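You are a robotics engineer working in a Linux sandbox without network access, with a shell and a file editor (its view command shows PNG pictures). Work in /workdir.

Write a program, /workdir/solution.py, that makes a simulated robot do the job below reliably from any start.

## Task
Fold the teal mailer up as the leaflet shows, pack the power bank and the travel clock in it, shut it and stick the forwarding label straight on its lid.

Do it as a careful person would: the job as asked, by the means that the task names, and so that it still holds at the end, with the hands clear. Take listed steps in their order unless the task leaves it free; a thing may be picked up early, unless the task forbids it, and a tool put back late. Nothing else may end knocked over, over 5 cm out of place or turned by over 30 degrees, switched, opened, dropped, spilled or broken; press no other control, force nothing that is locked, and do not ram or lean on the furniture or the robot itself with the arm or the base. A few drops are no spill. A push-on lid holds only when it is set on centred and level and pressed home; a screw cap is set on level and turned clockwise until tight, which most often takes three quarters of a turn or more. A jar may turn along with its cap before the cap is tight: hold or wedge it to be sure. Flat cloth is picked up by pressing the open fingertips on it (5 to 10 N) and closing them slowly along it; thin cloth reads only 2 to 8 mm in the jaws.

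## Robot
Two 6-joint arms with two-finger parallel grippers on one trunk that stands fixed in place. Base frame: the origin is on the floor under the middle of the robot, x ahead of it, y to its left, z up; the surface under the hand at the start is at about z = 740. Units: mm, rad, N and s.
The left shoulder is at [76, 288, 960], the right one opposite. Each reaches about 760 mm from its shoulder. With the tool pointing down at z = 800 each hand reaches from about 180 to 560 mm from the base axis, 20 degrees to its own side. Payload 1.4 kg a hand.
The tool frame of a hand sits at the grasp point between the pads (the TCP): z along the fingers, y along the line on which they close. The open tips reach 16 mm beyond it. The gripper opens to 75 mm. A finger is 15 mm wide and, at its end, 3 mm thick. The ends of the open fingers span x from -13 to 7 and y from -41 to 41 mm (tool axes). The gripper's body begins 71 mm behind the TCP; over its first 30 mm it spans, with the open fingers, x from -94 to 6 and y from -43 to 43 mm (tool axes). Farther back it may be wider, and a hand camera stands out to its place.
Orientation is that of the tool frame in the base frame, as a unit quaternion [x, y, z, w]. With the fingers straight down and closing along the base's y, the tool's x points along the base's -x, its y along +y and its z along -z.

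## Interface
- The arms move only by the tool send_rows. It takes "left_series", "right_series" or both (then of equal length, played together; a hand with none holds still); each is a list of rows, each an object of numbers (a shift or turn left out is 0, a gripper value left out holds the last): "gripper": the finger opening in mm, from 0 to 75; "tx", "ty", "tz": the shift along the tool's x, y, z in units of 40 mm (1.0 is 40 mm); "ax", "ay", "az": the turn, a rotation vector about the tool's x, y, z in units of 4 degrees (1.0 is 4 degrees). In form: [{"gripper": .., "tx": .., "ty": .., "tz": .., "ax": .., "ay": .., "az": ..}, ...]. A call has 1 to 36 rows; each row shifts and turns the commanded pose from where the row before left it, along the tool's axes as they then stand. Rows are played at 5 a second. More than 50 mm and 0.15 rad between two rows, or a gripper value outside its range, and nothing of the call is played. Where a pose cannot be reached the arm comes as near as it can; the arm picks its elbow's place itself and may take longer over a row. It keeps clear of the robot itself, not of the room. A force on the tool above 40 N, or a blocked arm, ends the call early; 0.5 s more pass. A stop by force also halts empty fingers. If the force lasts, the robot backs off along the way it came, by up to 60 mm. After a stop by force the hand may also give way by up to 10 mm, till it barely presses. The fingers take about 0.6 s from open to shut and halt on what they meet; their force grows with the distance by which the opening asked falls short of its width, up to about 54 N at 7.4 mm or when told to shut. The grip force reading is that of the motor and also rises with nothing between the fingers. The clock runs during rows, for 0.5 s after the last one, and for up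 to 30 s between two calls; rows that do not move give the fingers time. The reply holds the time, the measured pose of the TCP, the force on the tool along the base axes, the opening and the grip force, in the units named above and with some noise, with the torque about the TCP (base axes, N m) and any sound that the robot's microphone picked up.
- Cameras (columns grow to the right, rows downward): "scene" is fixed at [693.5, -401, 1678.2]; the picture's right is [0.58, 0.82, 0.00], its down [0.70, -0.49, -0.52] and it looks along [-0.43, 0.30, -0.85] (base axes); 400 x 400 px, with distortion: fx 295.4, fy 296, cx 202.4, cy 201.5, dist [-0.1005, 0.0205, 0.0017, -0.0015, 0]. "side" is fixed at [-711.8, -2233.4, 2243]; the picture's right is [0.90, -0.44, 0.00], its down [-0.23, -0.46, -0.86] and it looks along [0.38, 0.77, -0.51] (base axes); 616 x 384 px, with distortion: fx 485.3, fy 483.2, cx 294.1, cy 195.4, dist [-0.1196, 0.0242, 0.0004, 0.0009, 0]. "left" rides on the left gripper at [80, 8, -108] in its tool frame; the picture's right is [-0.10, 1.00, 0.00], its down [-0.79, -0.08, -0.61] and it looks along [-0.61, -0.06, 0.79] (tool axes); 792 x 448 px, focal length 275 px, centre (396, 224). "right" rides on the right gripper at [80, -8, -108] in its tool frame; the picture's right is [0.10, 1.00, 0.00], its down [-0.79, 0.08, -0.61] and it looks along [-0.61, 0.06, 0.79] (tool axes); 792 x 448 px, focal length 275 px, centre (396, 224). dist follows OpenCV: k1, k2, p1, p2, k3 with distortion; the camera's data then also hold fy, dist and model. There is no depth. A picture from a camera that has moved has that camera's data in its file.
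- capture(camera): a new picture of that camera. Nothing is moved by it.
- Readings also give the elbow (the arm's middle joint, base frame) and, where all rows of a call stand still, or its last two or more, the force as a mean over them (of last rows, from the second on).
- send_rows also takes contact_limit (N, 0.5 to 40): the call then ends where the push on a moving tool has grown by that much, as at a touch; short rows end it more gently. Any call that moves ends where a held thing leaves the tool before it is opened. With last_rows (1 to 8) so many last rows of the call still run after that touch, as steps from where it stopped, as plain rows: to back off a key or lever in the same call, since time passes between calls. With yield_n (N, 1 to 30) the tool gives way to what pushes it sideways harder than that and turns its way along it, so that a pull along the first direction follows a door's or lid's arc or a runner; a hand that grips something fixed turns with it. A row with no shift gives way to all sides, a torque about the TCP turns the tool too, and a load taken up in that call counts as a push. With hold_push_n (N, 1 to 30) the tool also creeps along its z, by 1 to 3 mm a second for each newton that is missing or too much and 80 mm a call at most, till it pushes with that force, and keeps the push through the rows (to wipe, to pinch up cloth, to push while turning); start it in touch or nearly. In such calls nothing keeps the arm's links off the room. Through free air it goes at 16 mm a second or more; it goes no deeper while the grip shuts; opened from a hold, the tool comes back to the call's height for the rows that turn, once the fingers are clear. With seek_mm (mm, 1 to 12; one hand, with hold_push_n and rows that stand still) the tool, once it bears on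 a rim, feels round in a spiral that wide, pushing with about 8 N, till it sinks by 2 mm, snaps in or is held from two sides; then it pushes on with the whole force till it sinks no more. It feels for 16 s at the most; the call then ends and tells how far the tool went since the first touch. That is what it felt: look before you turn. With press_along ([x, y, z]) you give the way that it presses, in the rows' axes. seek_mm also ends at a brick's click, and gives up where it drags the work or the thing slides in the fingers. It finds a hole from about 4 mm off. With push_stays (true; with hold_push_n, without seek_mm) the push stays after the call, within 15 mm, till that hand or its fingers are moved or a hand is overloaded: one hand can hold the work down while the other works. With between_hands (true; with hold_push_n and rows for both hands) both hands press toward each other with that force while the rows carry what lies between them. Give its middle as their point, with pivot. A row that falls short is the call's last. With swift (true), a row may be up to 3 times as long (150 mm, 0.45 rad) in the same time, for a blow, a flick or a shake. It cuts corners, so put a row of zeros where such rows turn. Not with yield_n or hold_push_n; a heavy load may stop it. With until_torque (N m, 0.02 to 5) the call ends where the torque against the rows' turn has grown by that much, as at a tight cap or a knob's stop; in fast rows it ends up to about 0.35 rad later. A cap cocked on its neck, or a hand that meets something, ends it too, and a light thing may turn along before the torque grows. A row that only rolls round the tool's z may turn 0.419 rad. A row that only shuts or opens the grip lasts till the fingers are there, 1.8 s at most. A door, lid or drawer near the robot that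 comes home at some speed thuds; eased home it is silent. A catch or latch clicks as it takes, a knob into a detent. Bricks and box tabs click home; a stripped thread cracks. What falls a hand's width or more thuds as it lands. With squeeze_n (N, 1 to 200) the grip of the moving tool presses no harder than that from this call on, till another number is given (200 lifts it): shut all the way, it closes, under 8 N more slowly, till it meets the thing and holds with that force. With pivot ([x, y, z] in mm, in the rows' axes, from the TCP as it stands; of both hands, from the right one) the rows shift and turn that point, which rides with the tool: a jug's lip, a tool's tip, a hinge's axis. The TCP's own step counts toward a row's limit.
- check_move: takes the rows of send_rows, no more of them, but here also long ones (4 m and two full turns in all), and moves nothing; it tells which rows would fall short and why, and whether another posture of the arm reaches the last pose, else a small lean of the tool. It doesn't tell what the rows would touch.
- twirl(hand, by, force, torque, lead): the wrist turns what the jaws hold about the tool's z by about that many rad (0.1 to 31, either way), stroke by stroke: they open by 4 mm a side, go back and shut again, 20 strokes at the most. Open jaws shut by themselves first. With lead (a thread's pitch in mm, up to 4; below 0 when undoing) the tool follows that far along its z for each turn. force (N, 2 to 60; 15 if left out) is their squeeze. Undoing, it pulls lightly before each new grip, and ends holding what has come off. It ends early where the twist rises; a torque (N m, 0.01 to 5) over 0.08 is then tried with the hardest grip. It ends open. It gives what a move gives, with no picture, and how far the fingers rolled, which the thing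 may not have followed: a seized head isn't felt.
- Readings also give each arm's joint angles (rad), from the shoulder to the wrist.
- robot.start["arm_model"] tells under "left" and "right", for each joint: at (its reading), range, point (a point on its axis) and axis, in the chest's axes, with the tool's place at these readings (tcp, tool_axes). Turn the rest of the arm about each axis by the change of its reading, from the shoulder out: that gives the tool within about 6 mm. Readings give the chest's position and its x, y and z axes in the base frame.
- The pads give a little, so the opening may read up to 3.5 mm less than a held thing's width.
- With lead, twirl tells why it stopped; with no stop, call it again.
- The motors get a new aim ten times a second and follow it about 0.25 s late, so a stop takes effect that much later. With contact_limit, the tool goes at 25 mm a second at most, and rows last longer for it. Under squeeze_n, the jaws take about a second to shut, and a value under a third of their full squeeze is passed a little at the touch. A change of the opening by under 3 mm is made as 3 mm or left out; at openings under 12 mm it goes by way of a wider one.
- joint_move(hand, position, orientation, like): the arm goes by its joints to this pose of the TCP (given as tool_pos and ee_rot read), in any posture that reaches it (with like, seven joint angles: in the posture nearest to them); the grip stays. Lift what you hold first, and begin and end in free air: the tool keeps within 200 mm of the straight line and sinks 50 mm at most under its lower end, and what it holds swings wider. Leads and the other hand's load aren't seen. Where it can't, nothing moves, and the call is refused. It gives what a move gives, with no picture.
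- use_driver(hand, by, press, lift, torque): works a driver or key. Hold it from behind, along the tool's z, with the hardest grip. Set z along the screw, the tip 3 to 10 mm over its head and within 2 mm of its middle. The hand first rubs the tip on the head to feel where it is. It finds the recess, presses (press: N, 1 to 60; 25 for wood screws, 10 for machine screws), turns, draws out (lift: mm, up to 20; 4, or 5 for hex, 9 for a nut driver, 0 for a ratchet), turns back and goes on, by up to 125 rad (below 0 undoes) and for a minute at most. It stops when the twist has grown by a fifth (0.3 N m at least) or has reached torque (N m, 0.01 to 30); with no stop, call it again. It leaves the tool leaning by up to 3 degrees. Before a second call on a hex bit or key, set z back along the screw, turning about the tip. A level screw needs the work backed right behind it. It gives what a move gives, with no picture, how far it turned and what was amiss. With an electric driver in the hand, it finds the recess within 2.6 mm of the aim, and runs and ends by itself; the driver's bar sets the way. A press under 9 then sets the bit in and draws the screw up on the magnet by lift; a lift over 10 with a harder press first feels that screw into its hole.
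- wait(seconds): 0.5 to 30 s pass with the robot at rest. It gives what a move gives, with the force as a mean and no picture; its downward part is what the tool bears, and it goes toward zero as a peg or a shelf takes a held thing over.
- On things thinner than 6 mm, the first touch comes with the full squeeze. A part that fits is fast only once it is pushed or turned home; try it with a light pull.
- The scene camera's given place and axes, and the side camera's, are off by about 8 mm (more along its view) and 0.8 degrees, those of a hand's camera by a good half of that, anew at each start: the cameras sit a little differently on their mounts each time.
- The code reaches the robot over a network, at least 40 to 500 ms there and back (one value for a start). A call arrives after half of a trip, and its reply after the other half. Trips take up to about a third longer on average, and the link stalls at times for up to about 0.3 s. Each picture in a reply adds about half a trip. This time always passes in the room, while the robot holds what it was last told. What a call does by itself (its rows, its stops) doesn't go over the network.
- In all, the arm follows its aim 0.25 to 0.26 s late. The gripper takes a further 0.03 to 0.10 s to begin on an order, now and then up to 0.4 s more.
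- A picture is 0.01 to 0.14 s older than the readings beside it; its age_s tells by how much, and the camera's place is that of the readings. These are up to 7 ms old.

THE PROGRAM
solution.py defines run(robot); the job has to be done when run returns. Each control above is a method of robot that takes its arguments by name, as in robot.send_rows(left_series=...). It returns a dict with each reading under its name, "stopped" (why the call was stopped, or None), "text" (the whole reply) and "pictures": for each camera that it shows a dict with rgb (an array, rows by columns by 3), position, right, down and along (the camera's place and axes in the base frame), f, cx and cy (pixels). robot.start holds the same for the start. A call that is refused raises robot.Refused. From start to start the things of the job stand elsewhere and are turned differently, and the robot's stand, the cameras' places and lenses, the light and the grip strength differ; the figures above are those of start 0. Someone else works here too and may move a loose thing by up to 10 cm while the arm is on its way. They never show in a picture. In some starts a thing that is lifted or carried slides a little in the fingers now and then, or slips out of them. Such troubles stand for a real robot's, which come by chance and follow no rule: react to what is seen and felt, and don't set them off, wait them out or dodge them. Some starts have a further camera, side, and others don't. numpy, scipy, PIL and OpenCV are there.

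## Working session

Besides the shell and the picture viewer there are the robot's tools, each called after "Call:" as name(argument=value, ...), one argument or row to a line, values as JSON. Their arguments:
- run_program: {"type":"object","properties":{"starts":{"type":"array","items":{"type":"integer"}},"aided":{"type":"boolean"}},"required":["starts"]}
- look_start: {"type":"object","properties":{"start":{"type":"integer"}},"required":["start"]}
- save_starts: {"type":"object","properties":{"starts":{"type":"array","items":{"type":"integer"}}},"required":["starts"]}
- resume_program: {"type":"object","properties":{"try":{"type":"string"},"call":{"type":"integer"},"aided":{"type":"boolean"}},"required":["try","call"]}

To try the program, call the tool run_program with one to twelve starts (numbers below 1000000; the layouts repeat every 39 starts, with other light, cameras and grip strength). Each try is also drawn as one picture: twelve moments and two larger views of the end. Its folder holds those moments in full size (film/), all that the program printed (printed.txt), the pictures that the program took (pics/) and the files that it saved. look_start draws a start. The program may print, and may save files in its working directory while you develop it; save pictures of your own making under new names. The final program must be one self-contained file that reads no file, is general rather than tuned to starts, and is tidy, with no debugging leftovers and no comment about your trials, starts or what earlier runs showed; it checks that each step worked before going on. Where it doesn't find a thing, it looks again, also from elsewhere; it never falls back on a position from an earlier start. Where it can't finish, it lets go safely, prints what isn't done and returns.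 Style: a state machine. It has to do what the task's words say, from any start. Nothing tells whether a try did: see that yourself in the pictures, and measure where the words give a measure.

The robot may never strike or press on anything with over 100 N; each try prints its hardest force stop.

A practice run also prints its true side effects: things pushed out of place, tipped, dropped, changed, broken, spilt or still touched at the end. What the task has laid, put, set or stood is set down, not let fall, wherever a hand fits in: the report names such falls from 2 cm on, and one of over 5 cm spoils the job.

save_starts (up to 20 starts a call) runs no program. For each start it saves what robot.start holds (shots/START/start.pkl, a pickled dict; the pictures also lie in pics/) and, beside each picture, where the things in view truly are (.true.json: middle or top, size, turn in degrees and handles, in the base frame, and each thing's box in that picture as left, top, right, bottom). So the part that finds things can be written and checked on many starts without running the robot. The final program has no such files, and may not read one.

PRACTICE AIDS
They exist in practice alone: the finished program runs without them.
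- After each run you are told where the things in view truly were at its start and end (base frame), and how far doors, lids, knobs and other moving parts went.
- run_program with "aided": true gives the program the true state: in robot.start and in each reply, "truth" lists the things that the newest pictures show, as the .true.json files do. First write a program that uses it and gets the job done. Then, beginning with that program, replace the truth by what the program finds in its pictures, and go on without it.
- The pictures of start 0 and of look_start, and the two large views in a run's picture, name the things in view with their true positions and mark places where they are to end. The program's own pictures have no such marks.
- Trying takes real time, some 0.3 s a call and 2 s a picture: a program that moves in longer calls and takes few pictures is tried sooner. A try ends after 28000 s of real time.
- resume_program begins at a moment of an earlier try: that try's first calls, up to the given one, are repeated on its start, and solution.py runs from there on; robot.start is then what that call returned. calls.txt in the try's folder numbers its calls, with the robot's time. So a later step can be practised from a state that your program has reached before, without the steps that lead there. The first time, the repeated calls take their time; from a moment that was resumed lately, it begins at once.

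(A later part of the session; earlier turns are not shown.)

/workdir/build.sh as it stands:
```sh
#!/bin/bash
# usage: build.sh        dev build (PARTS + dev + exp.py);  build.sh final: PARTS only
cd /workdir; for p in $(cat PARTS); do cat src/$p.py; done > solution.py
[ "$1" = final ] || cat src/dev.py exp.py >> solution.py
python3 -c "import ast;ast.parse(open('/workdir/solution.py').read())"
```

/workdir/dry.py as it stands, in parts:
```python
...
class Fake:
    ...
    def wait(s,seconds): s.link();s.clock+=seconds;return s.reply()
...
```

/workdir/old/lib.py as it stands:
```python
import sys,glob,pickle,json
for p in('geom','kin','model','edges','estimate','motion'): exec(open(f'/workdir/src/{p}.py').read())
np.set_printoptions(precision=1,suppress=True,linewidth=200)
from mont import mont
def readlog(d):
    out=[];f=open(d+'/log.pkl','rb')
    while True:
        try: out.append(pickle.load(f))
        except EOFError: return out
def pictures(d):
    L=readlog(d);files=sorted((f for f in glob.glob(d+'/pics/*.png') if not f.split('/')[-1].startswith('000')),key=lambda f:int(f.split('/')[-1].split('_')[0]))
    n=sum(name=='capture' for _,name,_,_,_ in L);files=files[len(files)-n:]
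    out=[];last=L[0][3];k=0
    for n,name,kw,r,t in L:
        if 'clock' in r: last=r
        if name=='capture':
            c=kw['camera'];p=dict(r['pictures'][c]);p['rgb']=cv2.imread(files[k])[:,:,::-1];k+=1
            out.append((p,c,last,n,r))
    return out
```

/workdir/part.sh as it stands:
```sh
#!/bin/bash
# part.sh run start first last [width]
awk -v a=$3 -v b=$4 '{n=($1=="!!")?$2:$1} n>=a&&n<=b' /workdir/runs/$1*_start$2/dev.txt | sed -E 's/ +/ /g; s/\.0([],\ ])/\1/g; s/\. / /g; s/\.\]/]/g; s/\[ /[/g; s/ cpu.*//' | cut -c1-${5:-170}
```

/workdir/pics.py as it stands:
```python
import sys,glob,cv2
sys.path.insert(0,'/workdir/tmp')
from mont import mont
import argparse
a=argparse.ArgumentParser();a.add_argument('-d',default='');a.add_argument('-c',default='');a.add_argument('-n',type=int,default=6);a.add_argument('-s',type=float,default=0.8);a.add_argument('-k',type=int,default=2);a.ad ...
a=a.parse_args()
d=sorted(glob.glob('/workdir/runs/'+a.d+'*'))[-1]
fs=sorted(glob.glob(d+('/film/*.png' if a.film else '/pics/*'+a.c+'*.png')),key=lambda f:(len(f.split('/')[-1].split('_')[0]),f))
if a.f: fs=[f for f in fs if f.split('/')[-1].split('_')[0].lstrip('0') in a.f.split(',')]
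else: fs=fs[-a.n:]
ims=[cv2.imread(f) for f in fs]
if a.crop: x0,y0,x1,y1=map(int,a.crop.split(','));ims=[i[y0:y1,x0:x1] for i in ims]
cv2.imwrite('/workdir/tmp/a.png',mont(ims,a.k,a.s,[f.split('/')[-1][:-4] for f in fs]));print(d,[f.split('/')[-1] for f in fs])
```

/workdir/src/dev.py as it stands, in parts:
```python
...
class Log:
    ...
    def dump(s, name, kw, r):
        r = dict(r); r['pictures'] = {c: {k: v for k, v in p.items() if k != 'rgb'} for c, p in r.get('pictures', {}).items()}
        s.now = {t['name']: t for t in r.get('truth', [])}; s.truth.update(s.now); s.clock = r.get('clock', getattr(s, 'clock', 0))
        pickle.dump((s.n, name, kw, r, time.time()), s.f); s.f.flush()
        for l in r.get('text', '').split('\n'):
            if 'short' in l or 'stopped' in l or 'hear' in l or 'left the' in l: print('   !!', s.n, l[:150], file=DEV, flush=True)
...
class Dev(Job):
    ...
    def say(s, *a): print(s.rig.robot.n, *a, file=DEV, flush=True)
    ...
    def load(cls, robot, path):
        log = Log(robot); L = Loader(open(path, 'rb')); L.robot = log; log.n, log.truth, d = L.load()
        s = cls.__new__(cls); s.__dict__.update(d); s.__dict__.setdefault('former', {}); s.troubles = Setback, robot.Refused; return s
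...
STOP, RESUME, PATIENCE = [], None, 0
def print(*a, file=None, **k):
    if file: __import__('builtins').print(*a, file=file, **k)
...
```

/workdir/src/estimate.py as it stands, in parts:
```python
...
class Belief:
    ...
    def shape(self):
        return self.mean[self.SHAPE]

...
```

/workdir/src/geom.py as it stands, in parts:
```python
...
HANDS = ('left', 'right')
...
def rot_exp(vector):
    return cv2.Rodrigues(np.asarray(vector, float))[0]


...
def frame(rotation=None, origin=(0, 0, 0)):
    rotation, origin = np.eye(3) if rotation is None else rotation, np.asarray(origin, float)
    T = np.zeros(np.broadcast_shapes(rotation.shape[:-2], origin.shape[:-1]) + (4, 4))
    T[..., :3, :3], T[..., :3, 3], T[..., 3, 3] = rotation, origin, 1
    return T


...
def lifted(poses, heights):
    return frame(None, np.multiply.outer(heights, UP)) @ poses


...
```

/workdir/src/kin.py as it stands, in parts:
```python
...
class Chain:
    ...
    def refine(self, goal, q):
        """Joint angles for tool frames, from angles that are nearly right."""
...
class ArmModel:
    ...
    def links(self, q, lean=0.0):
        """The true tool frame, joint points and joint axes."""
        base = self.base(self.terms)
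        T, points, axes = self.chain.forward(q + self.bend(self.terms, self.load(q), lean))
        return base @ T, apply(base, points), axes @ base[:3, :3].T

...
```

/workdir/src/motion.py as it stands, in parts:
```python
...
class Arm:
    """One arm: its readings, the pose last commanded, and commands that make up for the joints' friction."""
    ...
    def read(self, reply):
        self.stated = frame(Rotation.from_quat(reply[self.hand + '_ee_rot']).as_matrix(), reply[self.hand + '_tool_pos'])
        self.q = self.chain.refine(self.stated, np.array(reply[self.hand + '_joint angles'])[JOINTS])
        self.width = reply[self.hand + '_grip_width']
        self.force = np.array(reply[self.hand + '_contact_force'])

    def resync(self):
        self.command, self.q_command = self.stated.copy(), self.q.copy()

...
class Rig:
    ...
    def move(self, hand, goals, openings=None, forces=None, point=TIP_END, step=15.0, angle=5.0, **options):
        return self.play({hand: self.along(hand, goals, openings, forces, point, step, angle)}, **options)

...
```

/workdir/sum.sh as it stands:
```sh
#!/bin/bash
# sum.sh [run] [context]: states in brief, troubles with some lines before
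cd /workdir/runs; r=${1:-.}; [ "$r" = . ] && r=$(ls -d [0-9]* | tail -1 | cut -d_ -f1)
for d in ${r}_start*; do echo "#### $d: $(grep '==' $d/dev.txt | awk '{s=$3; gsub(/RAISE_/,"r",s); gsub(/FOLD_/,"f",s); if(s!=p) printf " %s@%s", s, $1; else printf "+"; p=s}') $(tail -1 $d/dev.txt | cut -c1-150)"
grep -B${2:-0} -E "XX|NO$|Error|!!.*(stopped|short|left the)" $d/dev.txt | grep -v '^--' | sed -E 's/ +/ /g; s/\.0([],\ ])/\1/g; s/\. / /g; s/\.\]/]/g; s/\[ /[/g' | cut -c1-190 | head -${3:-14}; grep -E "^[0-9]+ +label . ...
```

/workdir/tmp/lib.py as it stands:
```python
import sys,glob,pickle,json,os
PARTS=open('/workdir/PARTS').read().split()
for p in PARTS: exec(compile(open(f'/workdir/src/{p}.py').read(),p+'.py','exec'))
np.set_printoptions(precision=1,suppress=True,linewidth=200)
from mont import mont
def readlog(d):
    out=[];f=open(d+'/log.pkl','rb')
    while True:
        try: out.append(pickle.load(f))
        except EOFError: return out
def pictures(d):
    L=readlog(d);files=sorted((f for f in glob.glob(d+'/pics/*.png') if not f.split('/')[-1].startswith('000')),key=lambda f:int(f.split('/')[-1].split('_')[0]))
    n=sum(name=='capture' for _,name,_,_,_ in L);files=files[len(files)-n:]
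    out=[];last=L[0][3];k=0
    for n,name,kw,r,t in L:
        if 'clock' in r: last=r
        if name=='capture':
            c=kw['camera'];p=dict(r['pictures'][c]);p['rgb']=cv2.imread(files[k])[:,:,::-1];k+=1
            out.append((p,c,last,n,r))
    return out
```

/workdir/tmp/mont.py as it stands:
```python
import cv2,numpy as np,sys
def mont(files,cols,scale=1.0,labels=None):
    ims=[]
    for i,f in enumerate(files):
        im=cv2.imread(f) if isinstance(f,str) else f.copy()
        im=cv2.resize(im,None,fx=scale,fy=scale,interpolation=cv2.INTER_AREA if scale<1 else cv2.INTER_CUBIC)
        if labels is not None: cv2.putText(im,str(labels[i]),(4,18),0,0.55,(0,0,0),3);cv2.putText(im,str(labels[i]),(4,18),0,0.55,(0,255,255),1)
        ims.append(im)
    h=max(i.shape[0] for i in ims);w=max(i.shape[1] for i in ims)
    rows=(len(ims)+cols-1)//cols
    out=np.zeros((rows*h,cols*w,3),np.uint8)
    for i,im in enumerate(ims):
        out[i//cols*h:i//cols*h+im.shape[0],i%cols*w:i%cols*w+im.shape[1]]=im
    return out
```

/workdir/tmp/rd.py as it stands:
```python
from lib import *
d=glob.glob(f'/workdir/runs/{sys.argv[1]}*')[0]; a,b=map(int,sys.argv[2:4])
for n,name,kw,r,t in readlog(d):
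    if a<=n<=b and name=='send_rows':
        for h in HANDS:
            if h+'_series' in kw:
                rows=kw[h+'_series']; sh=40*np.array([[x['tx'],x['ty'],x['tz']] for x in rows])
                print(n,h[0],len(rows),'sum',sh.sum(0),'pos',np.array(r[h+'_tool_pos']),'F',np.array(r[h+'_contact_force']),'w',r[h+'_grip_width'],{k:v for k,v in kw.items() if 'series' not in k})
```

```bash
cd /workdir && ./sum.sh 115 0 30; for s in 41 44 46 49; do tail -1 runs/115_start$s/dev.txt; done; cat runs/115_start41/printed.txt | tail -5; ls runs/115_start41 | head -50
```

```text
#### 115_start41:  SURVEY@0 rEAR@32+++ rFRONT@103+ fFRONT@131+ fBACK@149+ fEARS@192++++++++ ROLL_SIDES@429++ PACK@532+ RECOVER@567++++ 579 end cpu 89 clock 1343
 !! 566 stopped in row 6 (right hand): the force on the tool passed its limit at 40 N (the readings are from after the stop); the commanded pose is now the me
566 XX a move ended early: stopped in row 6 (right hand): the force on the tool passed its limit at 40 N (the readings are from after the stop); the commanded pose is now the measured one pa
 !! 569 right hand out of reach, approached as far as the arm can: row 4 (row 4: the arm would meet the robot's body; short by 7 mm and 0 rad)
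569 XX a move ended early: it fell short recover:2773 let_go:2765 move:1130 play:1113
 !! 572 right hand out of reach, approached as far as the arm can: row 1 (row 1: the arm would meet the robot's body; short by 11 mm and 0.017 rad)
572 XX a move ended early: it fell short recover:2773 let_go:2765 move:1130 play:1113
 !! 575 right hand out of reach, approached as far as the arm can: row 1 (row 1: the arm would meet the robot's body; short by 12 mm and 0 rad)
575 XX a move ended early: it fell short recover:2773 let_go:2765 move:1130 play:1113
 !! 578 right hand out of reach, approached as far as the arm can: row 1 (row 1: the arm would meet the robot's body; short by 11 mm and 0.017 rad)
578 XX a move ended early: it fell short recover:2773 let_go:2765 move:1130 play:1113
#### 115_start44:  SURVEY@0 rEAR@33++ rFRONT@58+ fFRONT@80+ fBACK@131+ fEARS@167+ RECOVER@196 fEARS@208+++ RECOVER@309 fEARS@324 RECOVER@337 fEARS@352 RECOVER@365 fEARS@380 RECOVER@395 395 end cpu 69 clock 878
195 XX the right hand has no room for its stroke fold_ears:2456 stage:2309 choose:2882 choose:2092
270 look r 290 0.51 NO
308 XX something is in the way of the left hand fold_ears:2457 approach:2104 arrive:2067 settle:1151
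336 XX something is in the way of the left hand fold_ears:2457 approach:2104 arrive:2067 settle:1151
364 XX something is in the way of the left hand fold_ears:2457 approach:2104 arrive:2067 settle:1151
394 XX something is in the way of the left hand fold_ears:2457 approach:2104 arrive:2067 settle:1151
#### 115_start46:  SURVEY@0 rEAR@34++++ rFRONT@119 RECOVER@141 rFRONT@157 RECOVER@169+ rFRONT@186+ rEAR@220+ rFRONT@240 RECOVER@262 rFRONT@274 fFRONT@274+ fBACK@313 RECOVER@331 331 end cpu 63 clock 730
 !! 140 right hand out of reach, approached as far as the arm can: row 7 (row 7: the arm would meet the robot's body; short by 3 mm and 0.017 rad)
140 XX a move ended early: it fell short raise_front:2419 stage:2299 drag:2891 drag:2202 play:1113
168 XX something is in the way of the right hand raise_front:2419 stage:2304 take:2887 take:2120 approach:2104 arrive:2067 settle:1151
 !! 173 right hand out of reach, approached as far as the arm can: row 2 (row 2: the arm would meet the robot's body; short by 16 mm and 0.052 rad)
173 XX a move ended early: it fell short recover:2773 let_go:2765 move:1130 play:1113
 !! 205 stopped in row 19 (left hand): the held thing left the tool; the commanded pose is now the measured one
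 !! 261 left hand out of reach, approached as far as the arm can: row 1 (row 1: the arm can't take that pose from this posture; short by 0 mm and 0.052 rad)
261 XX a move ended early: it fell short raise_front:2423 swing:2410 grip:1135 play:1113
330 XX the right hand has no room for its stroke fold_back:2438 stage:2309 choose:2882 choose:2092
#### 115_start49:  SURVEY@0 rEAR@33++ rFRONT@93+ fFRONT@122+ fBACK@147+ fEARS@183+++++ ROLL_SIDES@332 RECOVER@378 ROLL_SIDES@390 RECOVER@402 ROLL_SIDES@414+ RECOVER@462 ROLL_SIDES@477+ PACK@521 RECOVER@549 PACK@561 RECOVER@583 583 end cpu 147 clock 1604
377 XX the left hand has no room for its stroke roll_sides:2474 choose:2882 choose:2092
401 XX the left hand has no room for its stroke roll_sides:2474 choose:2882 choose:2092
461 XX there is no place with room for the next fold roll_sides:2472 stage:2292 site:2278 station:1394
548 XX the power bank does not stay put pack:2619 pick:2552
582 XX the power bank does not stay put pack:2619 pick:2552
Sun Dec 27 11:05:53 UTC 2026
579 end cpu 89 clock 1343
395 end cpu 69 clock 878
331 end cpu 63 clock 730
583 end cpu 147 clock 1604
calls.txt
ck_0.pkl
ck_103.pkl
ck_131.pkl
ck_149.pkl
ck_192.pkl
ck_219.pkl
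ck_237.pkl
ck_278.pkl
ck_32.pkl
ck_322.pkl
ck_359.pkl
ck_390.pkl
ck_404.pkl
ck_422.pkl
ck_429.pkl
ck_485.pkl
ck_532.pkl
ck_557.pkl
ck_567.pkl
ck_570.pkl
ck_573.pkl
ck_576.pkl
ck_579.pkl
ck_80.pkl
ck_91.pkl
dev.txt
film
film.png
log.pkl
pics
printed.txt
solution.py
```

```bash
cd /workdir/tmp && cat > fr.py <<'EOF'
from lib import *
def collect(d):
    L=readlog(d); st=L[0][3]
    if 'arm_model' not in st: return []
    st=dict(st); st['pictures']={c:dict(p,rgb=np.zeros((448,792,3))) for c,p in st['pictures'].items()}
    arms={h:Arm(h,st) for h in HANDS}; out=[]
    for n,name,kw,r,t in L[1:]:
        if name!='send_rows': continue
        for h,a in arms.items():
            rows=kw.get(h+'_series'); q0=a.q.copy(); path=[a.q_command.copy()]
            for row in rows or []:
                a.command=a.command@frame(rot_exp(np.radians(4*np.array([row.get(k,0) for k in('ax','ay','az')]))),40*np.array([row.get(k,0) for k in('tx','ty','tz')]))
                a.q_command=a.chain.refine(a.command,a.q_command); path.append(a.q_command.copy())
            a.read(r)
            bad=r['stopped'] or 'short by' in r['text']
            if bad: a.resync()
            elif rows:
                path=np.array(path); d=np.diff(path,axis=0); mv=np.abs(d).max(1)>1e-6
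                if mv.sum()<3: continue
                last=np.flatnonzero(mv)[-1]; rest=len(d)-1-last
                tail=d[max(0,last-2):last+1]
                sg=np.where((np.abs(np.sign(tail).sum(0))==len(tail))&(np.abs(tail.sum(0))>np.radians(.6)),np.sign(tail.sum(0)),0)
                T=a.model.links(a.q)[0]
                out.append(np.r_[n,h=='left',rest,T[2,3],a.width,sg,np.degrees(a.q_command-a.q),a.model.load(a.q)+(0,8,5,0,0,0),np.degrees(a.q)])
    return out
if __name__=='__main__':
    D={}
    for d in sorted(glob.glob('/workdir/runs/115_start*')): D[d[-2:]]=np.array(collect(d))
    pickle.dump(D,open('fr.pkl','wb'))
    for k,A in D.items():
      for hand in (0,1):
        B=A[(A[:,1]==hand)&(A[:,2]>=2)&(A[:,3]>830)]; print(k,HANDS[1-hand],len(B))
        for j in range(6):
            m=B[:,5+j]!=0; s,e,l=B[m,5+j],B[m,11+j],B[m,17+j]
            M=np.c_[s,s*np.abs(l),np.ones(len(s)),l] if j not in(0,5) else np.c_[s,np.ones(len(s))]
            c=least_squares(lambda c:M@c-e,np.zeros(M.shape[1]),loss='soft_l1',f_scale=.05).x
            print('  j',j,len(s),np.round(c*100).astype(int),'res %.2f'%np.median(np.abs(M@c-e)),'const %.2f res %.2f'%(np.median(s*e),np.median(np.abs(s*e-np.median(s*e)))),'load',np.percentile(l,[5,50,95]))
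EOF
python3 fr.py
```

```text
41 right 27
  j 0 25 [ 24 -11] res 0.16 const 0.20 res 0.20 load [0. 0. 0.]
  j 1 24 [-5 13 -5  4] res 0.22 const 0.65 res 0.37 load [ 3.4  5.  10.1]
  j 2 22 [ 68   5 -91  11] res 0.14 const 1.09 res 0.31 load [4.  5.1 5.4]
  j 3 22 [ 31  47  25 -40] res 0.13 const 0.62 res 0.12 load [0.  0.2 1.1]
  j 4 23 [ 66  23  13 -16] res 0.12 const 0.74 res 0.13 load [-0.2 -0.   0.2]
  j 5 26 [54 -7] res 0.17 const 0.60 res 0.15 load [-0. -0.  0.]
41 left 19
  j 0 17 [ 29 -10] res 0.13 const 0.32 res 0.14 load [0. 0. 0.]
  j 1 19 [-6 15  1  0] res 0.09 const 0.93 res 0.40 load [ 3.4  6.6 11.5]
  j 2 15 [ 214  -23 -197   27] res 0.11 const 0.58 res 0.49 load [4.  5.2 5.4]
  j 3 14 [ 13 101  42  30] res 0.10 const 0.73 res 0.16 load [0.1 0.2 0.8]
  j 4 14 [  52 -317   -7 -428] res 0.09 const 0.52 res 0.17 load [-0.1  0.   0.3]
  j 5 19 [ 66 -23] res 0.15 const 0.60 res 0.31 load [-0. -0.  0.]
44 right 40
  j 0 39 [28  1] res 0.10 const 0.29 res 0.10 load [0. 0. 0.]
  j 1 37 [ 33   9 -45   2] res 0.15 const 0.91 res 0.21 load [3.6 6.2 9.1]
  j 2 36 [86 -2 -6  4] res 0.23 const 0.79 res 0.27 load [4.3 5.2 5.2]
  j 3 33 [60 81 -5 -4] res 0.14 const 0.68 res 0.16 load [0.1 0.2 0.8]
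  j 4 31 [ 49 125  -5  16] res 0.10 const 0.53 res 0.13 load [-0.2 -0.   0.2]
  j 5 39 [70 22] res 0.12 const 0.69 res 0.22 load [-0.  0.  0.]
44 left 33
  j 0 32 [23 14] res 0.16 const 0.28 res 0.15 load [0. 0. 0.]
  j 1 33 [50  6 10  2] res 0.16 const 0.80 res 0.28 load [3.4 5.2 9.8]
  j 2 30 [-600  133 -230   34] res 0.19 const 0.78 res 0.52 load [4.8 5.1 5.2]
  j 3 22 [66 -8 14 15] res 0.12 const 0.78 res 0.17 load [-0.   0.1  0.1]
  j 4 22 [  66 -150   11 -250] res 0.04 const 0.77 res 0.09 load [-0.1 -0.   0.2]
  j 5 32 [65 21] res 0.14 const 0.71 res 0.23 load [-0. -0.  0.]
46 right 26
  j 0 25 [ 38 -15] res 0.24 const 0.44 res 0.27 load [0. 0. 0.]
  j 1 25 [-240   42 -232   22] res 0.36 const 0.86 res 0.59 load [3.5 5.6 9.4]
  j 2 23 [-201   53  127  -20] res 0.48 const 0.70 res 0.35 load [4.8 5.2 5.3]
  j 3 22 [  26  249 -102  285] res 0.34 const 0.46 res 0.57 load [-0.   0.1  0.9]
  j 4 14 [  57 2889   17 2993] res 0.20 const 0.57 res 0.29 load [-0.2 -0.   0.1]
  j 5 25 [ 66 -12] res 0.29 const 0.72 res 0.39 load [-0. -0.  0.]
46 left 26
  j 0 24 [30  9] res 0.21 const 0.29 res 0.18 load [0. 0. 0.]
  j 1 25 [ -93   24 -168   26] res 0.54 const 0.77 res 0.64 load [3.4 5.5 9.7]
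  j 2 24 [-517  123 -235   11] res 1.56 const 0.80 res 1.61 load [4.9 5.1 5.2]
  j 3 21 [ 161 -375   78 -438] res 1.52 const 1.44 res 1.03 load [-0.   0.1  0.3]
  j 4 21 [  63 5224   -9 5129] res 0.15 const 0.75 res 0.19 load [-0.1  0.   0.2]
  j 5 24 [73 35] res 0.29 const 0.59 res 0.36 load [-0. -0.  0.]
49 right 54
  j 0 49 [ 35 -33] res 0.16 const 0.51 res 0.35 load [0. 0. 0.]
  j 1 48 [-75  24 -56   8] res 0.18 const 0.77 res 0.27 load [ 3.5  6.3 12.8]
  j 2 48 [-1190   248  1216  -247] res 0.22 const 0.92 res 0.62 load [4.7 5.2 5.6]
  j 3 44 [ 60  70   9 213] res 0.20 const 0.98 res 0.26 load [0.1 0.1 0.6]
  j 4 42 [ 43 160  -8  -6] res 0.08 const 0.54 res 0.16 load [-0.2  0.   0.3]
  j 5 54 [ 55 -47] res 0.17 const 0.63 res 0.44 load [-0. -0.  0.]
49 left 38
  j 0 36 [36  6] res 0.08 const 0.38 res 0.10 load [0. 0. 0.]
  j 1 37 [29 12  6 -3] res 0.08 const 0.93 res 0.18 load [ 3.4  6.1 10.9]
  j 2 35 [ 158  -14 -126   22] res 0.15 const 0.84 res 0.17 load [4.8 5.2 5.4]
  j 3 31 [45 44 -1  8] res 0.12 const 0.61 res 0.19 load [0.1 0.2 0.7]
  j 4 27 [ 73  20   1 -74] res 0.08 const 0.77 res 0.10 load [-0.1 -0.   0.2]
  j 5 37 [64  4] res 0.23 const 0.67 res 0.21 load [-0.  0.  0.]
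```

```bash
cd /workdir/tmp && cat > fr2.py <<'EOF'
from lib import *
def walk(d,a0,a1,mode):
    L=readlog(d); st=L[0][3]
    st=dict(st); st['pictures']={c:dict(p,rgb=np.zeros((448,792,3))) for c,p in st['pictures'].items()}
    arms={h:Arm(h,st) for h in HANDS}
    for n,name,kw,r,t in L[1:]:
        if name!='send_rows': continue
        o=''
        for h,a in arms.items():
            rows=kw.get(h+'_series')
            for row in rows or []:
                a.command=a.command@frame(rot_exp(np.radians(4*np.array([row.get(k,0) for k in('ax','ay','az')]))),40*np.array([row.get(k,0) for k in('tx','ty','tz')]))
                a.q_command=a.chain.refine(a.command,a.q_command)
            a.read(r)
            o+=f' {h[0]}{len(rows or [])} {np.degrees(a.q_command-a.q)} {a.command[:3,3]-a.stated[:3,3]}'
            if r['stopped'] or (mode and 'short by' in r['text']): a.resync()
        if a0<=n<=a1:
            print(n,o)
            if 'short by' in r['text'] and mode: print(r['text'][:900])
for mode in (1,0):
    print('mode',mode); walk('/workdir/runs/115_start46',136,152,mode)
EOF
python3 fr2.py
```

```text
mode 1
136  l26 [ 0.5  1.3 -1.  -0.5 -0.4 -0.6] [ 2.7 -6.7 -4.9] r0 [-0.2 -1.2 -1.1  0.8  0.7 -0.4] [ 4.  -5.1 13.8]
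137  l0 [ 0.4  1.2 -0.8 -0.6 -0.4 -0.6] [ 2.4 -6.2 -4.9] r16 [ 0.  -1.5  0.4  1.   0.4  0.2] [-1.9 -2.3  5. ]
139  l12 [ 0.   1.6  0.8 -0.  -0.2 -0.5] [ -9.3   4.7 -12.4] r12 [-0.3 -0.1  1.1 -0.4  0.2 -0.2] [-4.6 -4.4 -2.4]
140  l14 [ 4.   5.4 -5.8  0.2 -3.6 -7.2] [ -4.  -47.2 -19.4] r14 [ 5.  -4.5  9.3  2.7 -1.4 13.3] [-64.3 -14.1  -3.9]
clock: 313.7
left_tool_pos: [410.9, 93.5, 758.2]
left_ee_rot: [0.88, 0.471, -0.066, -0.014]
left_contact_force: [-3.5, 6.2, 7.2]
left_torque: [0.04, -0.09, 0.05]
left_grip_width: 0.0
left_gripper_force: 41.9
left_joint angles: [0.597, 0.833, 0.0, 1.55, 0.846, 1.466, -1.566]
left_elbow: [237.9, 178.9, 1138.0]
right_tool_pos: [247.9, -160.8, 758.8]
right_ee_rot: [0.509, 0.86, -0.014, 0.027]
right_contact_force: [5.2, -1.6, 6.7]
right_torque: [-0.02, -0.1, 0.07]
right_grip_width: 0.0
right_gripper_force: 39.4
right_joint angles: [0.492, 0.284, 0.0, 2.524, 0.328, 1.63, 1.562]
right_elbow: [142.9, -254.9, 1213.0]
right hand out of reach, approached as far as the arm can: row 7 (row 7: the arm would meet the robot's body; short by 3.0 mm and 0.017 rad)
left joints allow a turn about the tool's z of: [0.349, -3.84]
right joints allow a turn about the tool's z of: [0.349, 0.0]
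chest position: [-
142  l3 [-0.2 -0.1  0.3 -2.   0.2  0.3] [ 6.5 -2.3 -1. ] r0 [-0.   0.  -0.1  0.   0.1 -0.2] [ 0.8 -0.1  0.1]
143  l8 [-0.8 -2.9 -2.5  4.9  3.7  1.9] [ 9.3 14.1 32.3] r0 [-0.1  0.1 -0.1 -0.   0.1 -0.2] [ 0.9 -0.2  0. ]
144  l0 [-0.9 -3.  -2.2  4.4  3.6  1.9] [10.  13.6 32. ] r3 [-0.5  0.1 -0.2 -1.   0.4 -0.6] [ 6.4 -0.4 -0.1]
145  l0 [-0.8 -3.  -2.2  4.4  3.7  1.9] [ 9.7 13.7 31.7] r8 [-0.8 -2.5 -1.6 -3.   0.4 -0.1] [28.3 11.7 12.7]
146  l30 [ 1.8 -6.6 -2.5  6.9  3.9  5.7] [-15.8  -1.3  32.8] r0 [-0.9 -2.5 -1.4 -3.6  0.5 -0.2] [29.5 12.  11.9]
147  l0 [ 1.9 -6.5 -2.6  6.9  3.9  5.6] [-15.4  -1.4  32.9] r18 [-2.1 -4.2  0.7 -3.3 -2.9 -2.1] [ 9.8 -0.5  4.8]
148  l5 [ 2.3 -6.  -4.2  6.8  4.1  5.8] [-7.8 -0.9 36.6] r0 [-2.2 -4.3  0.8 -3.4 -3.  -2.1] [ 9.9 -0.4  4.6]
149  l16 [ 3.  -1.4 -5.   6.9  4.8  6.2] [-4.5 -0.2 26.7] r16 [-0.8 -3.7  0.3 -2.8 -0.4  0.2] [ 9.6 -0.1 13.3]
152  l16 [ 2.5 -0.5 -4.8  5.7  3.3  4.6] [-4.4 -3.9 23.1] r16 [-0.5 -3.1 -0.7 -2.6 -0.2 -1.1] [12.7  3.1 12.7]
mode 0
136  l26 [ 0.5  1.3 -1.  -0.5 -0.4 -0.6] [ 2.7 -6.7 -4.9] r0 [-0.2 -1.2 -1.1  0.8  0.7 -0.4] [ 4.  -5.1 13.8]
137  l0 [ 0.4  1.2 -0.8 -0.6 -0.4 -0.6] [ 2.4 -6.2 -4.9] r16 [ 0.  -1.5  0.4  1.   0.4  0.2] [-1.9 -2.3  5. ]
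139  l12 [ 0.   1.6  0.8 -0.  -0.2 -0.5] [ -9.3   4.7 -12.4] r12 [-0.3 -0.1  1.1 -0.4  0.2 -0.2] [-4.6 -4.4 -2.4]
140  l14 [ 4.   5.4 -5.8  0.2 -3.6 -7.2] [ -4.  -47.2 -19.4] r14 [ 5.  -4.5  9.3  2.7 -1.4 13.3] [-64.3 -14.1  -3.9]
142  l3 [ 3.9  5.3 -5.5 -1.8 -3.4 -7. ] [  2.5 -49.5 -20.4] r0 [ 5.  -4.5  9.2  2.7 -1.3 13.1] [-63.5 -14.2  -3.8]
143  l8 [ 2.6  2.3 -7.2  4.3  0.2 -6. ] [  8.4 -29.3  12.3] r0 [ 4.9 -4.5  9.2  2.7 -1.3 13.1] [-63.4 -14.3  -3.9]
144  l0 [ 2.6  2.1 -7.   3.9  0.1 -6. ] [  9.1 -29.8  12. ] r3 [ 4.5 -4.4  9.1  1.7 -1.  12.7] [-57.9 -14.5  -4. ]
145  l0 [ 2.6  2.2 -7.   3.9  0.2 -5.9] [  8.8 -29.7  11.7] r8 [ 4.1 -7.8  5.4  2.4 -1.1 13.1] [-27.    1.2   8.2]
146  l30 [ 4.   7.7 -7.2 -0.3  0.9 -3.3] [35.6 -1.7 -1.2] r0 [ 4.  -7.8  5.6  1.8 -1.1 13. ] [-25.8   1.5   7.4]
147  l0 [ 4.1  7.8 -7.3 -0.3  0.9 -3.4] [36.  -1.8 -1.1] r18 [ -4.2 -13.2   7.    5.    0.6   4.4] [-54.8  -1.2  10.8]
148  l5 [ 4.4  8.1 -8.6 -0.4  0.8 -3.3] [43.5 -2.1  2.6] r0 [ -4.3 -13.3   7.1   4.9   0.5   4.3] [-54.7  -1.1  10.6]
149  l16 [ 3.1  7.4 -7.8  0.1  0.8 -4.8] [ 28.2 -15.6  -2.3] r16 [-1.  -8.8  8.   2.7  0.6  8.6] [-39.7 -13.8   4.3]
152  l16 [ 2.4  5.9 -7.   1.9 -0.3 -6.7] [ 17.  -14.7  -1. ] r16 [-0.7 -6.9  7.8 -0.8 -0.9  7.1] [-28.6  -8.6   2.4]
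```

```bash
cd /workdir/tmp && cat > fr3.py <<'EOF'
from fr import *
A=[]
for d in sorted(glob.glob('/workdir/runs/*_start*')):
    if int(d.split('/')[-1].split('_')[0])<85 or not os.path.exists(d+'/log.pkl'): continue
    L=readlog(d)
    if len(L)<120 or L[1][0]!=1: continue
    bad=[n for n,name,kw,r,t in L if 'short by' in r.get('text','')]
    B=np.array(collect(d)); B=B[B[:,0]<min(bad+[9999])]; A.append(B); print(d[-12:],len(B),end='; ')
A=np.concatenate(A); pickle.dump(A,open('fr.pkl','wb'))
B=A[(A[:,2]>=2)&(A[:,3]>815)&(A[:,4]>12)]
print()
for j in range(6):
    m=B[:,5+j]!=0; s,e,l=B[m,5+j],B[m,11+j],B[m,17+j]
    qs=np.percentile(l,[0,20,40,60,80,100]) if j in (1,2,3) else [-9,9]
    print('j',j,'  '.join(f'[{a:.1f}..{b:.1f}] +{np.median(e[(l>=a)&(l<=b)&(s>0)]):.2f} {np.median(e[(l>=a)&(l<=b)&(s<0)]):.2f}' for a,b in zip(qs,qs[1:])))
EOF
python3 fr3.py; cd /workdir; ./part.sh 115 41 552 568; cd tmp; python3 rd.py 115_start41 558 567
```

```text
/100_start24 55; s/100_start6 96; /102_start24 114; s/102_start3 121; s/102_start6 130; /115_start41 246; /115_start44 203; /115_start46 89; /115_start49 297; 
j 0 [-9.0..9.0] +0.30 -0.38
j 1 [3.3..3.5] +nan -0.50  [3.5..5.3] +0.77 -0.84  [5.3..6.5] +0.61 -1.01  [6.5..8.9] +0.90 -1.23  [8.9..13.1] +1.31 -1.55
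j 2 [2.0..4.8] +0.55 -0.91  [4.8..5.1] +0.74 -1.14  [5.1..5.2] +0.48 -1.03  [5.2..5.3] +0.61 -1.12  [5.3..5.8] +0.51 -1.11
j 3 [-0.6..0.1] +0.65 -0.41  [0.1..0.2] +0.67 -0.68  [0.2..0.2] +0.51 -0.61  [0.2..0.6] +0.68 -0.50  [0.6..1.5] +0.75 -0.90
j 4 [-9.0..9.0] +0.69 -0.68
j 5 [-9.0..9.0] +0.59 -0.57
557 inside power bank 179 [-23.5 13 17 ]
557 == PACK
557 stroke r facing=-1 lean=35 tilt=-10 skew=0 along=0 m=10
557 grasp r facing=1 tilt=0 skew=-10 along=0 lean=35 m=15
559 spot travel clock [327.2 -402.1] 64 [319, -409, 749] 64.0
564 spot travel clock [327 -402.1] 64 [319, -409, 749] 64.0
 !! 566 stopped in row 6 (right hand): the force on the tool passed its limit at 40 N (the readings are from after the stop); the commanded pose is now the me
566 XX a move ended early: stopped in row 6 (right hand): the force on the tool passed its limit at 40 N (the readings are from after the stop); the commanded pose is now
567 spy at trouble [416, 14, 741] -91 0 
567 == RECOVER
558 r 29 sum [  33.7 -431.2    3.7] pos [ 319.8 -399.5  837.5] F [4.  0.6 0. ] w 74.7 {}
560 r 6 sum [39.6 -8.4 51. ] pos [ 310.5 -400.1  778. ] F [0.3 1.2 2.6] w 74.7 {}
561 r 3 sum [-13.5   6.2   0.7] pos [ 313.2 -401.1  778.7] F [-2.9  0.7  0.3] w 74.7 {}
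562 r 3 sum [-12.5   6.9  -5.3] pos [ 320.  -402.   785.8] F [-0.6 -0.9 -2.9] w 74.7 {}
563 r 3 sum [ 16.7 -10.2   3.5] pos [ 314.9 -401.7  781.6] F [-2.5  2.1  1.4] w 74.7 {}
565 r 1 sum [-0.6  2.7 -0. ] pos [ 315.1 -400.6  780.8] F [-1.9  0.5  1.5] w 74.7 {}
566 r 7 sum [33.7 -5.  24. ] pos [ 305.2 -397.9  751.1] F [-2.   0.2 -0.1] w 74.7 {}
numpy/_core/fromnumeric.py:3860: RuntimeWarning: Mean of empty slice.
  return _methods._mean(a, axis=axis, dtype=dtype,
numpy/_core/_methods.py:144: RuntimeWarning: invalid value encountered in scalar divide
  ret = ret.dtype.type(ret / rcount)
```

```bash
cd /workdir && ls shots/7 shots/7/pics 2>/dev/null | head -20; python3 - <<'EOF'
import glob,json
names=set()
for f in glob.glob('/workdir/shots/*/pics/*.true.json')+glob.glob('/workdir/shots/*/*.true.json'):
    d=json.load(open(f)); d=d if isinstance(d,list) else d.get('things',d)
    for t in d:
        if 'leaf' in t['name'] and t['name'] not in names: print(f,t)
        names.add(t['name'])
print(names)
EOF
python3 pics.py -d 115_start46 -f 2,4,7,9,12,14 -s .6 -k 2 2>&1 | tail -2; ls runs/115_start46/pics | head -12
```

```text
shots/7:
pics
start.pkl

shots/7/pics:
000_left.json
000_left.png
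000_left.true.json
000_right.json
000_right.png
000_right.true.json
000_scene.json
000_scene.png
000_scene.true.json
000_side.json
000_side.png
000_side.true.json
{'power bank', 'teal mailer right outer wall', 'teal mailer left outer wall', 'teal mailer tuck flap', 'teal mailer left inner wall', 'teal mailer right lid wing', 'label feeder', 'teal mailer', 'teal mailer right inner wall', 'teal mailer left back ear', 'teal mailer left front ear', 'teal mailer lid', 'teal mailer front wall', 'travel clock', 'teal mailer left wall top', 'teal mailer inside', 'teal mailer right wall top', 'teal mailer right front ear', 'forwarding label', 'teal mailer back wall', 'teal mailer left lid wing', 'teal mailer right back ear'}
/workdir/runs/115_start46 ['002_left.png', '007_right.png', '009_left.png']
000_left.json
000_left.png
000_right.json
000_right.png
000_scene.json
000_scene.png
000_side.json
000_side.png
002_left.json
002_left.png
003_right.json
003_right.png
```

```bash
cd /workdir && python3 - <<'EOF'
import cv2,numpy as np,glob
d='runs/115_start46/pics/'
fs=[d+'000_scene.png',d+'000_side.png']+sorted(glob.glob(d+'00[2-9]_*.png'))[2:4]
print(fs)
a=cv2.resize(cv2.imread(fs[0]),(560,560)); b=cv2.imread(fs[1])[60:300,180:480]; b=cv2.resize(b,(700,560))
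c=[cv2.resize(cv2.imread(f),(630,356)) for f in fs[2:]]
cv2.imwrite('tmp/a.png',np.vstack([np.hstack([a,b]),np.hstack(c)]))
EOF
```

```text
['runs/115_start46/pics/000_scene.png', 'runs/115_start46/pics/000_side.png', 'runs/115_start46/pics/006_left.png', 'runs/115_start46/pics/007_right.png']
```

View /workdir/tmp/a.png

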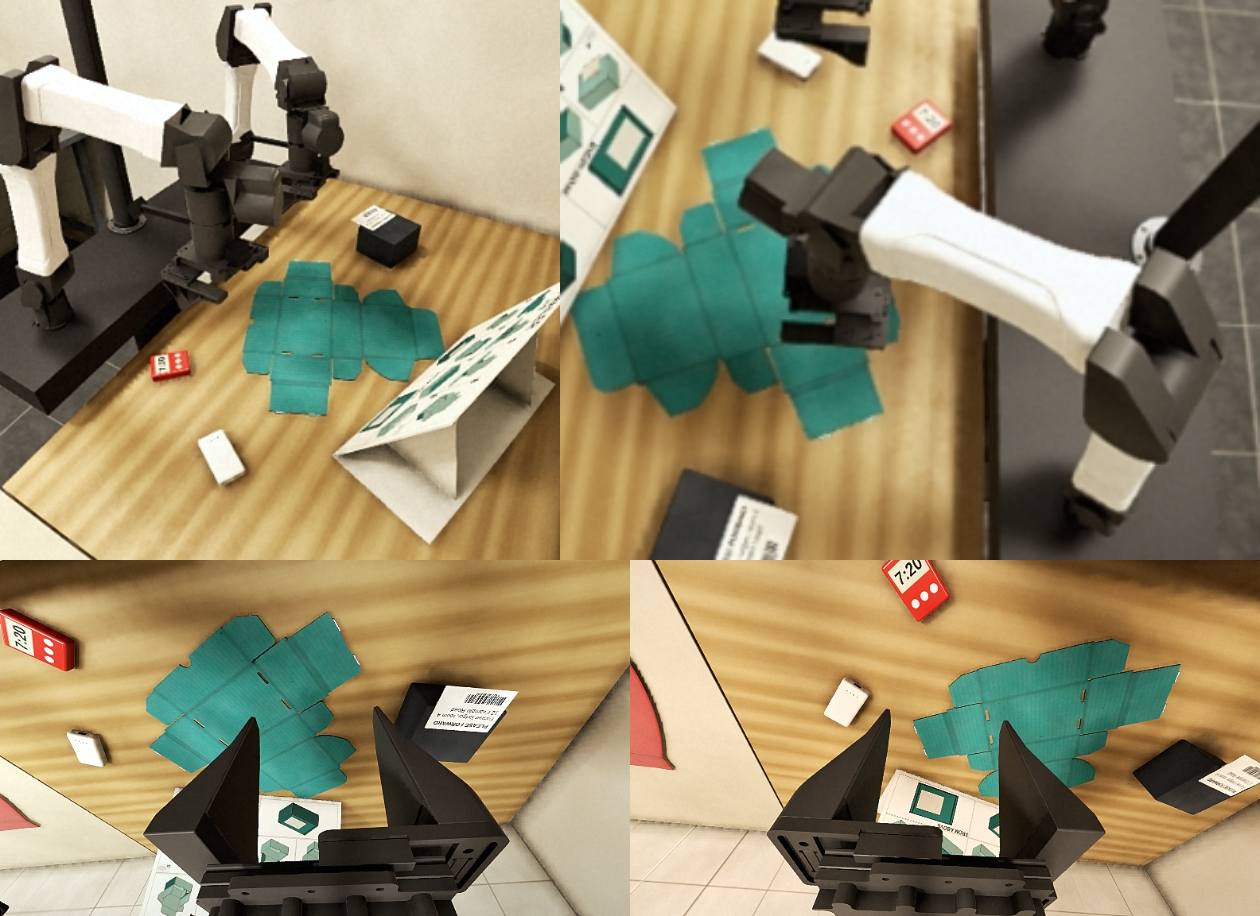

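```bash
cd /workdir && for s in 49 41; do echo "# $s"; awk '/==/{print $1,$3,$NF} /look/{for(i=1;i<=NF;i++) if($i~/^b=/) printf "%s:%s ",$1,$i}' runs/115_start$s/dev.txt | tail -n +8 | cut -c1-220; done
cat > exp.py <<'EOF'
STOP=[]; Dev.SPY=False; PATIENCE=0
RESUME='/workdir/runs/115_start46/ck_141.pkl'
def trial(s):
    rb=s.rig.robot; r=rb.wait(seconds=0.5)
    for h,a in s.arms.items():
        try:
            r=rb.joint_move(hand=h,position=r[h+'_tool_pos'],orientation=r[h+'_ee_rot'],like=r[h+'_joint angles'])
            s.say(h,r['clock'],r[h+'_tool_pos'],r[h+'_contact_force'],a.stated[:3,3],r['text'][-300:])
        except rb.Refused as e: s.say('refused',h,e)
    for h,a in s.arms.items():
        for dz in (60,40,-40):
            s.rig.move(h,lifted(a.tool,dz),rest=3); s.say(h,dz,np.degrees(a.q_command-a.q),a.command[:3,3]-a.stated[:3,3])
    r=rb.wait(seconds=0.5)
    for h,a in s.arms.items():
        T=a.stated.copy()
        r=rb.joint_move(hand=h,position=list(T[:3,3]),orientation=list(Rotation.from_matrix(T[:3,:3]).as_quat()),like=r[h+'_joint angles']); a.resync(); a.read(r)
        s.say(h,'jm',r['clock'],np.degrees(a.q_command-a.q))
        for dz in (60,-40):
            s.rig.move(h,lifted(a.tool,dz),rest=3); s.say(h,dz,np.degrees(a.q_command-a.q),a.command[:3,3]-a.stated[:3,3])
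EOF
./build.sh
```

```text
# 49
147 FOLD_FRONT 450
147 FOLD_BACK 450
183:b=88 183 FOLD_BACK 547
183 FOLD_EARS 547
186:b=88 194:b=86 203:b=86 203 FOLD_EARS 600
211:b=86 223:b=82 223 FOLD_EARS 650
225:b=82 227:b=81 232:b=81 234:b=81 237:b=80 244:b=81 255:b=78 255 FOLD_EARS 732
257:b=77 268:b=77 280:b=76 291:b=76 291 FOLD_EARS 820
296:b=76 298:b=76 301:b=76 314:b=77 325:b=75 325 FOLD_EARS 921
330:b=75 332:b=74 332 ROLL_SIDES 939
350:b=74 369:b=74 378 RECOVER 1062
390:b=75 390:b=76 390:b=78(74) 390:b=75 390 ROLL_SIDES 1088
393:b=75 402 RECOVER 1118
414:b=75 414:b=76 414:b=78(74) 414:b=76 414 ROLL_SIDES 1143
417:b=74 428:b=76 435:b=91 437:b=89 461:b=88 461 ROLL_SIDES 1260
462 RECOVER 1260
477:b=88 477:b=88 477:b=88 477:b=88 477 ROLL_SIDES 1322
480:b=88 496:b=88 521:b=89 521 ROLL_SIDES 1426
521 PACK 1426
549 RECOVER 1512
561:b=89 561:b=89 561:b=89 561:b=89 561 PACK 1539
583 RECOVER 1604
# 41
131 FOLD_FRONT 339
149 FOLD_FRONT 390
149 FOLD_BACK 390
192:b=89 192 FOLD_BACK 489
192 FOLD_EARS 489
195:b=88 207:b=87 219:b=88 219 FOLD_EARS 550
221:b=88 224:b=89 237:b=89 237 FOLD_EARS 589
239:b=88 242:b=89 247:b=88 249:b=89 253:b=87 265:b=89 278:b=89 278 FOLD_EARS 689
281:b=88 283:b=88 288:b=87 290:b=89 292:b=88 296:b=87 308:b=87 322:b=79 322 FOLD_EARS 788
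324:b=78 326:b=78 331:b=77 334:b=78 337:b=76 348:b=77 359:b=78 359 FOLD_EARS 873
361:b=77 369:b=76 378:b=76 390:b=76 390 FOLD_EARS 951
393:b=76 404:b=72 404 FOLD_EARS 980
406:b=73 409:b=74 422:b=73 422 FOLD_EARS 1016
427:b=74 429:b=73 429 ROLL_SIDES 1034
432:b=72 447:b=74 454:b=85(89) 456:b=89 485:b=88 485 ROLL_SIDES 1156
491:b=88 504:b=88 532:b=89 532 ROLL_SIDES 1258
532 PACK 1258
549:b=89 557 PACK 1312
567 RECOVER 1330
570 RECOVER 1334
573 RECOVER 1337
576 RECOVER 1340
579 RECOVER 1343
```

Call:
resume_program(
  try="115_start46",
  call=141,
  aided=true,
)

```text
start 46: the program ran to its end; ended at 338 s after 16 calls; force stops 0; side effects: none; picture: runs/117_start46/film.png
truly, at the start (base frame, mm): teal mailer middle [417.0, 8.0, 741.0], turned -67.0 degrees; power bank middle [436.0, -331.0, 748.0], turned -121.0 degrees; teal mailer inside top [421.0, 9.0, 743.0], turned -67.0 degrees; travel clock middle [243.0, -221.0, 749.0], turned 133.0 degrees; forwarding label middle [430.0, 365.0, 815.0], turned -106.0 degrees; teal mailer left front ear middle [294.0, 74.0, 741.0], turned to -0.0 degrees (shut 90.0, open 0.0); teal mailer left wall top middle [355.0, 150.0, 741.0], turned to 0.0 degrees (shut 90.0, open 0.0); teal mailer left outer wall middle [369.0, 118.0, 741.0], turned to -0.0 degrees (shut 90.0, open 0.0); teal mailer left inner wall middle [342.0, 181.0, 741.0], turned to 0.0 degrees (shut 90.0, open 0.0); teal mailer right front ear middle [381.0, -128.0, 741.0], turned to -0.0 degrees (shut 90.0, open 0.0); teal mailer left back ear middle [453.0, 143.0, 741.0], turned to 0.0 degrees (shut 90.0, open 0.0); teal mailer front wall middle [337.0, -27.0, 741.0], turned to 0.0 degrees (shut 90.0, open 0.0); teal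 mailer right wall top middle [479.0, -134.0, 741.0], turned to 0.0 degrees (shut 90.0, open 0.0); teal mailer right inner wall middle [492.0, -166.0, 741.0], turned to 0.0 degrees (shut 90.0, open 0.0); teal mailer right outer wall middle [465.0, -102.0, 741.0], turned to -0.0 degrees (shut 90.0, open 0.0); teal mailer back wall middle [498.0, 43.0, 741.0], turned to -0.0 degrees (shut 90.0, open 0.0)
truly, at the end (base frame, mm): teal mailer middle [321.0, -57.0, 742.0], turned -121.0 degrees; power bank middle [494.0, -421.0, 748.0], turned -113.0 degrees; teal mailer inside top [325.0, -59.0, 743.0], turned -121.0 degrees; travel clock middle [294.0, -418.0, 749.0], turned 102.0 degrees; forwarding label middle [430.0, 365.0, 815.0], turned -106.0 degrees; teal mailer left inner wall middle [418.0, 105.0, 742.0], turned to 0.1 degrees (shut 90.0, open 0.0); teal mailer left wall top middle [401.0, 76.0, 742.0], turned to -0.1 degrees (shut 90.0, open 0.0); teal mailer right outer wall middle [260.0, -160.0, 741.0], turned to -0.0 degrees (shut 90.0, open 0.0); teal mailer right wall top middle [242.0, -190.0, 742.0], turned to 0.3 degrees (shut 90.0, open 0.0); teal mailer left outer wall middle [383.0, 46.0, 742.0], turned to 0.0 degrees (shut 90.0, open 0.0); teal mailer right inner wall middle [225.0, -220.0, 742.0], turned to -0.0 degrees (shut 90.0, open 0.0); teal mailer right front ear middle [191.0, -107.0, 742.0], turned to 0.1 degrees (shut 90.0, open 0.0); teal mailer left front ear middle [302.0, 80.0, 750.0], turned to 19.2 degrees (shut 90.0, open 0.0); teal mailer right back ear middle [339.0, -196.0, 742.0], turned to 0.1 degrees (shut 90.0, open 0.0); teal mailer left back ear middle [452.0, -7.0, 742.0], turned to 0.0 degrees (shut 90.0, open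 0.0); teal mailer front wall middle [246.0, -12.0, 742.0], turned to 0.1 degrees (shut 90.0, open 0.0)
truly, parts that move: teal mailer left front ear turns from 90 (shut) to 0 (open) degrees: -0 at the start, -0 to 49 on the way, 19.2 at the end; teal mailer left wall top turns from 90 (shut) to 0 (open) degrees: 0 at the start, -0.2 to 0 on the way, -0.1 at the end; teal mailer left outer wall turns from 90 (shut) to 0 (open) degrees: -0 at the start, -0 to 0.3 on the way, 0 at the end; teal mailer left inner wall turns from 90 (shut) to 0 (open) degrees: 0 at the start, 0 to 0.2 on the way, 0.1 at the end; teal mailer right front ear turns from 90 (shut) to 0 (open) degrees: -0 at the start, -0 to 0.1 on the way, 0.1 at the end; teal mailer left back ear turns from 90 (shut) to 0 (open) degrees: 0 at the start, 0 to 0.1 on the way, 0 at the end; teal mailer front wall turns from 90 (shut) to 0 (open) degrees: 0 at the start, 0 to 0.2 on the way, 0.1 at the end; teal mailer right wall top turns from 90 (shut) to 0 (open) degrees: 0 at the start, 0 to 0.3 on the way, 0.3 at the end
```

```bash
cd /workdir && cut -c1-420 runs/117_start46/dev.txt; ./part.sh 115 46 100 141 150 | grep -v look
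```

```text
143 left 315.6 [411.7, 94.9, 758.5] [-0.1, -0.5, 1.9] [410.9  93.5 758.2] .1, 7.3]
right_torque: [0.0, -0.13, 0.06]
right_grip_width: 0.0
right_gripper_force: 38.5
right_joint angles: [0.494, 0.284, 0.0, 2.525, 0.328, 1.63, 1.566]
right_elbow: [143.0, -254.9, 1213.0]
chest position: [-0.1, -0.1, 960.0]
chest axes: [[1.0, 0.0, 0.0001], [0.0, 1.0, 0.0], [-0.0001, 0.0, 1.0]]
144 right 316.4 [249.9, -160.1, 759.0] [0.8, 0.5, 2.7] [ 247.9 -160.8  758.8] , 2.7]
right_torque: [0.02, -0.02, 0.02]
right_grip_width: 0.0
right_gripper_force: 39.2
right_joint angles: [0.492, 0.283, 0.0, 2.524, 0.321, 1.632, 1.566]
right_elbow: [142.8, -256.0, 1213.1]
chest position: [-0.1, -0.1, 960.0]
chest axes: [[1.0, 0.0, 0.0001], [0.0, 1.0, 0.0], [-0.0001, 0.0, 1.0]]
145 left 60 [ 0.  -1.5 -0.9  0.4 -0.3 -0.2] [ 5.7 -5.  13.9]
146 left 40 [-0.3 -1.2 -0.5 -0.1  0.2 -0.1] [ 5.8 -0.5 10.2]
147 left -40 [ 0.3  0.7  1.  -0.9 -0.1  0.6] [-5.   0.4 -8.7]
148 right 60 [-0.2 -0.8 -0.5  0.1 -0.  -0.6] [4.7 1.4 4.9]
149 right 40 [-0.  -0.6 -0.9  0.5  0.  -0.5] [4.  1.9 5.9]
150 right -40 [ 0.2  0.3  0.8 -0.4 -0.1  0.5] [-4.4 -1.1 -3.6]
152 left jm 329.3 [ 0.1  0.1 -0.1  0.   0.  -0.1]
153 left 60 [-0.2 -1.7 -0.6  0.2  0.1 -0.4] [ 4.8 -1.4 13.6]
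154 left -40 [ 0.2  1.3  0.6 -0.9 -0.2  0.4] [ -3.9  -0.1 -11.1]
155 right jm 333.9 [-0.  0.  0. -0. -0. -0.]
156 right 60 [-0.1 -0.6 -0.7  0.2 -0.1 -0.4] [3.3 1.7 5.1]
157 right -40 [ 0.3  0.5  0.4 -0.3  0.2  0.4] [-2.4 -0.9 -3.3]
157 end cpu 1 clock 338
107 == RAISE_EAR
107 stroke l side=1 lean=0 along=78 m=12
119 == RAISE_EAR
119 == RAISE_FRONT
120 grasp r facing=1 lean=25 tilt=0 skew=0 along=0 m=16
122 spot power bank [433.4 -335.2] 58 [436, -331, 748] -121.0
127 spot power bank [434.1 -335.5] 58 [436, -331, 748] -121.0
131 stroke r skew=0 facing=1 lean=25 tilt=0 along=0 m=15
135 drag [342.2 -50.8 -115 ] [310 -75 -131]
 !! 140 right hand out of reach, approached as far as the arm can: row 7 (row 7: the arm would meet the robot's body; short by 3 mm and 0.017 rad)
140 XX a move ended early: it fell short raise_front:2419 stage:2299 drag:2891 drag:2202 play:1113
141 spy at trouble [321, -57, 741] -121 0 feL=19 
141 == RECOVER
```

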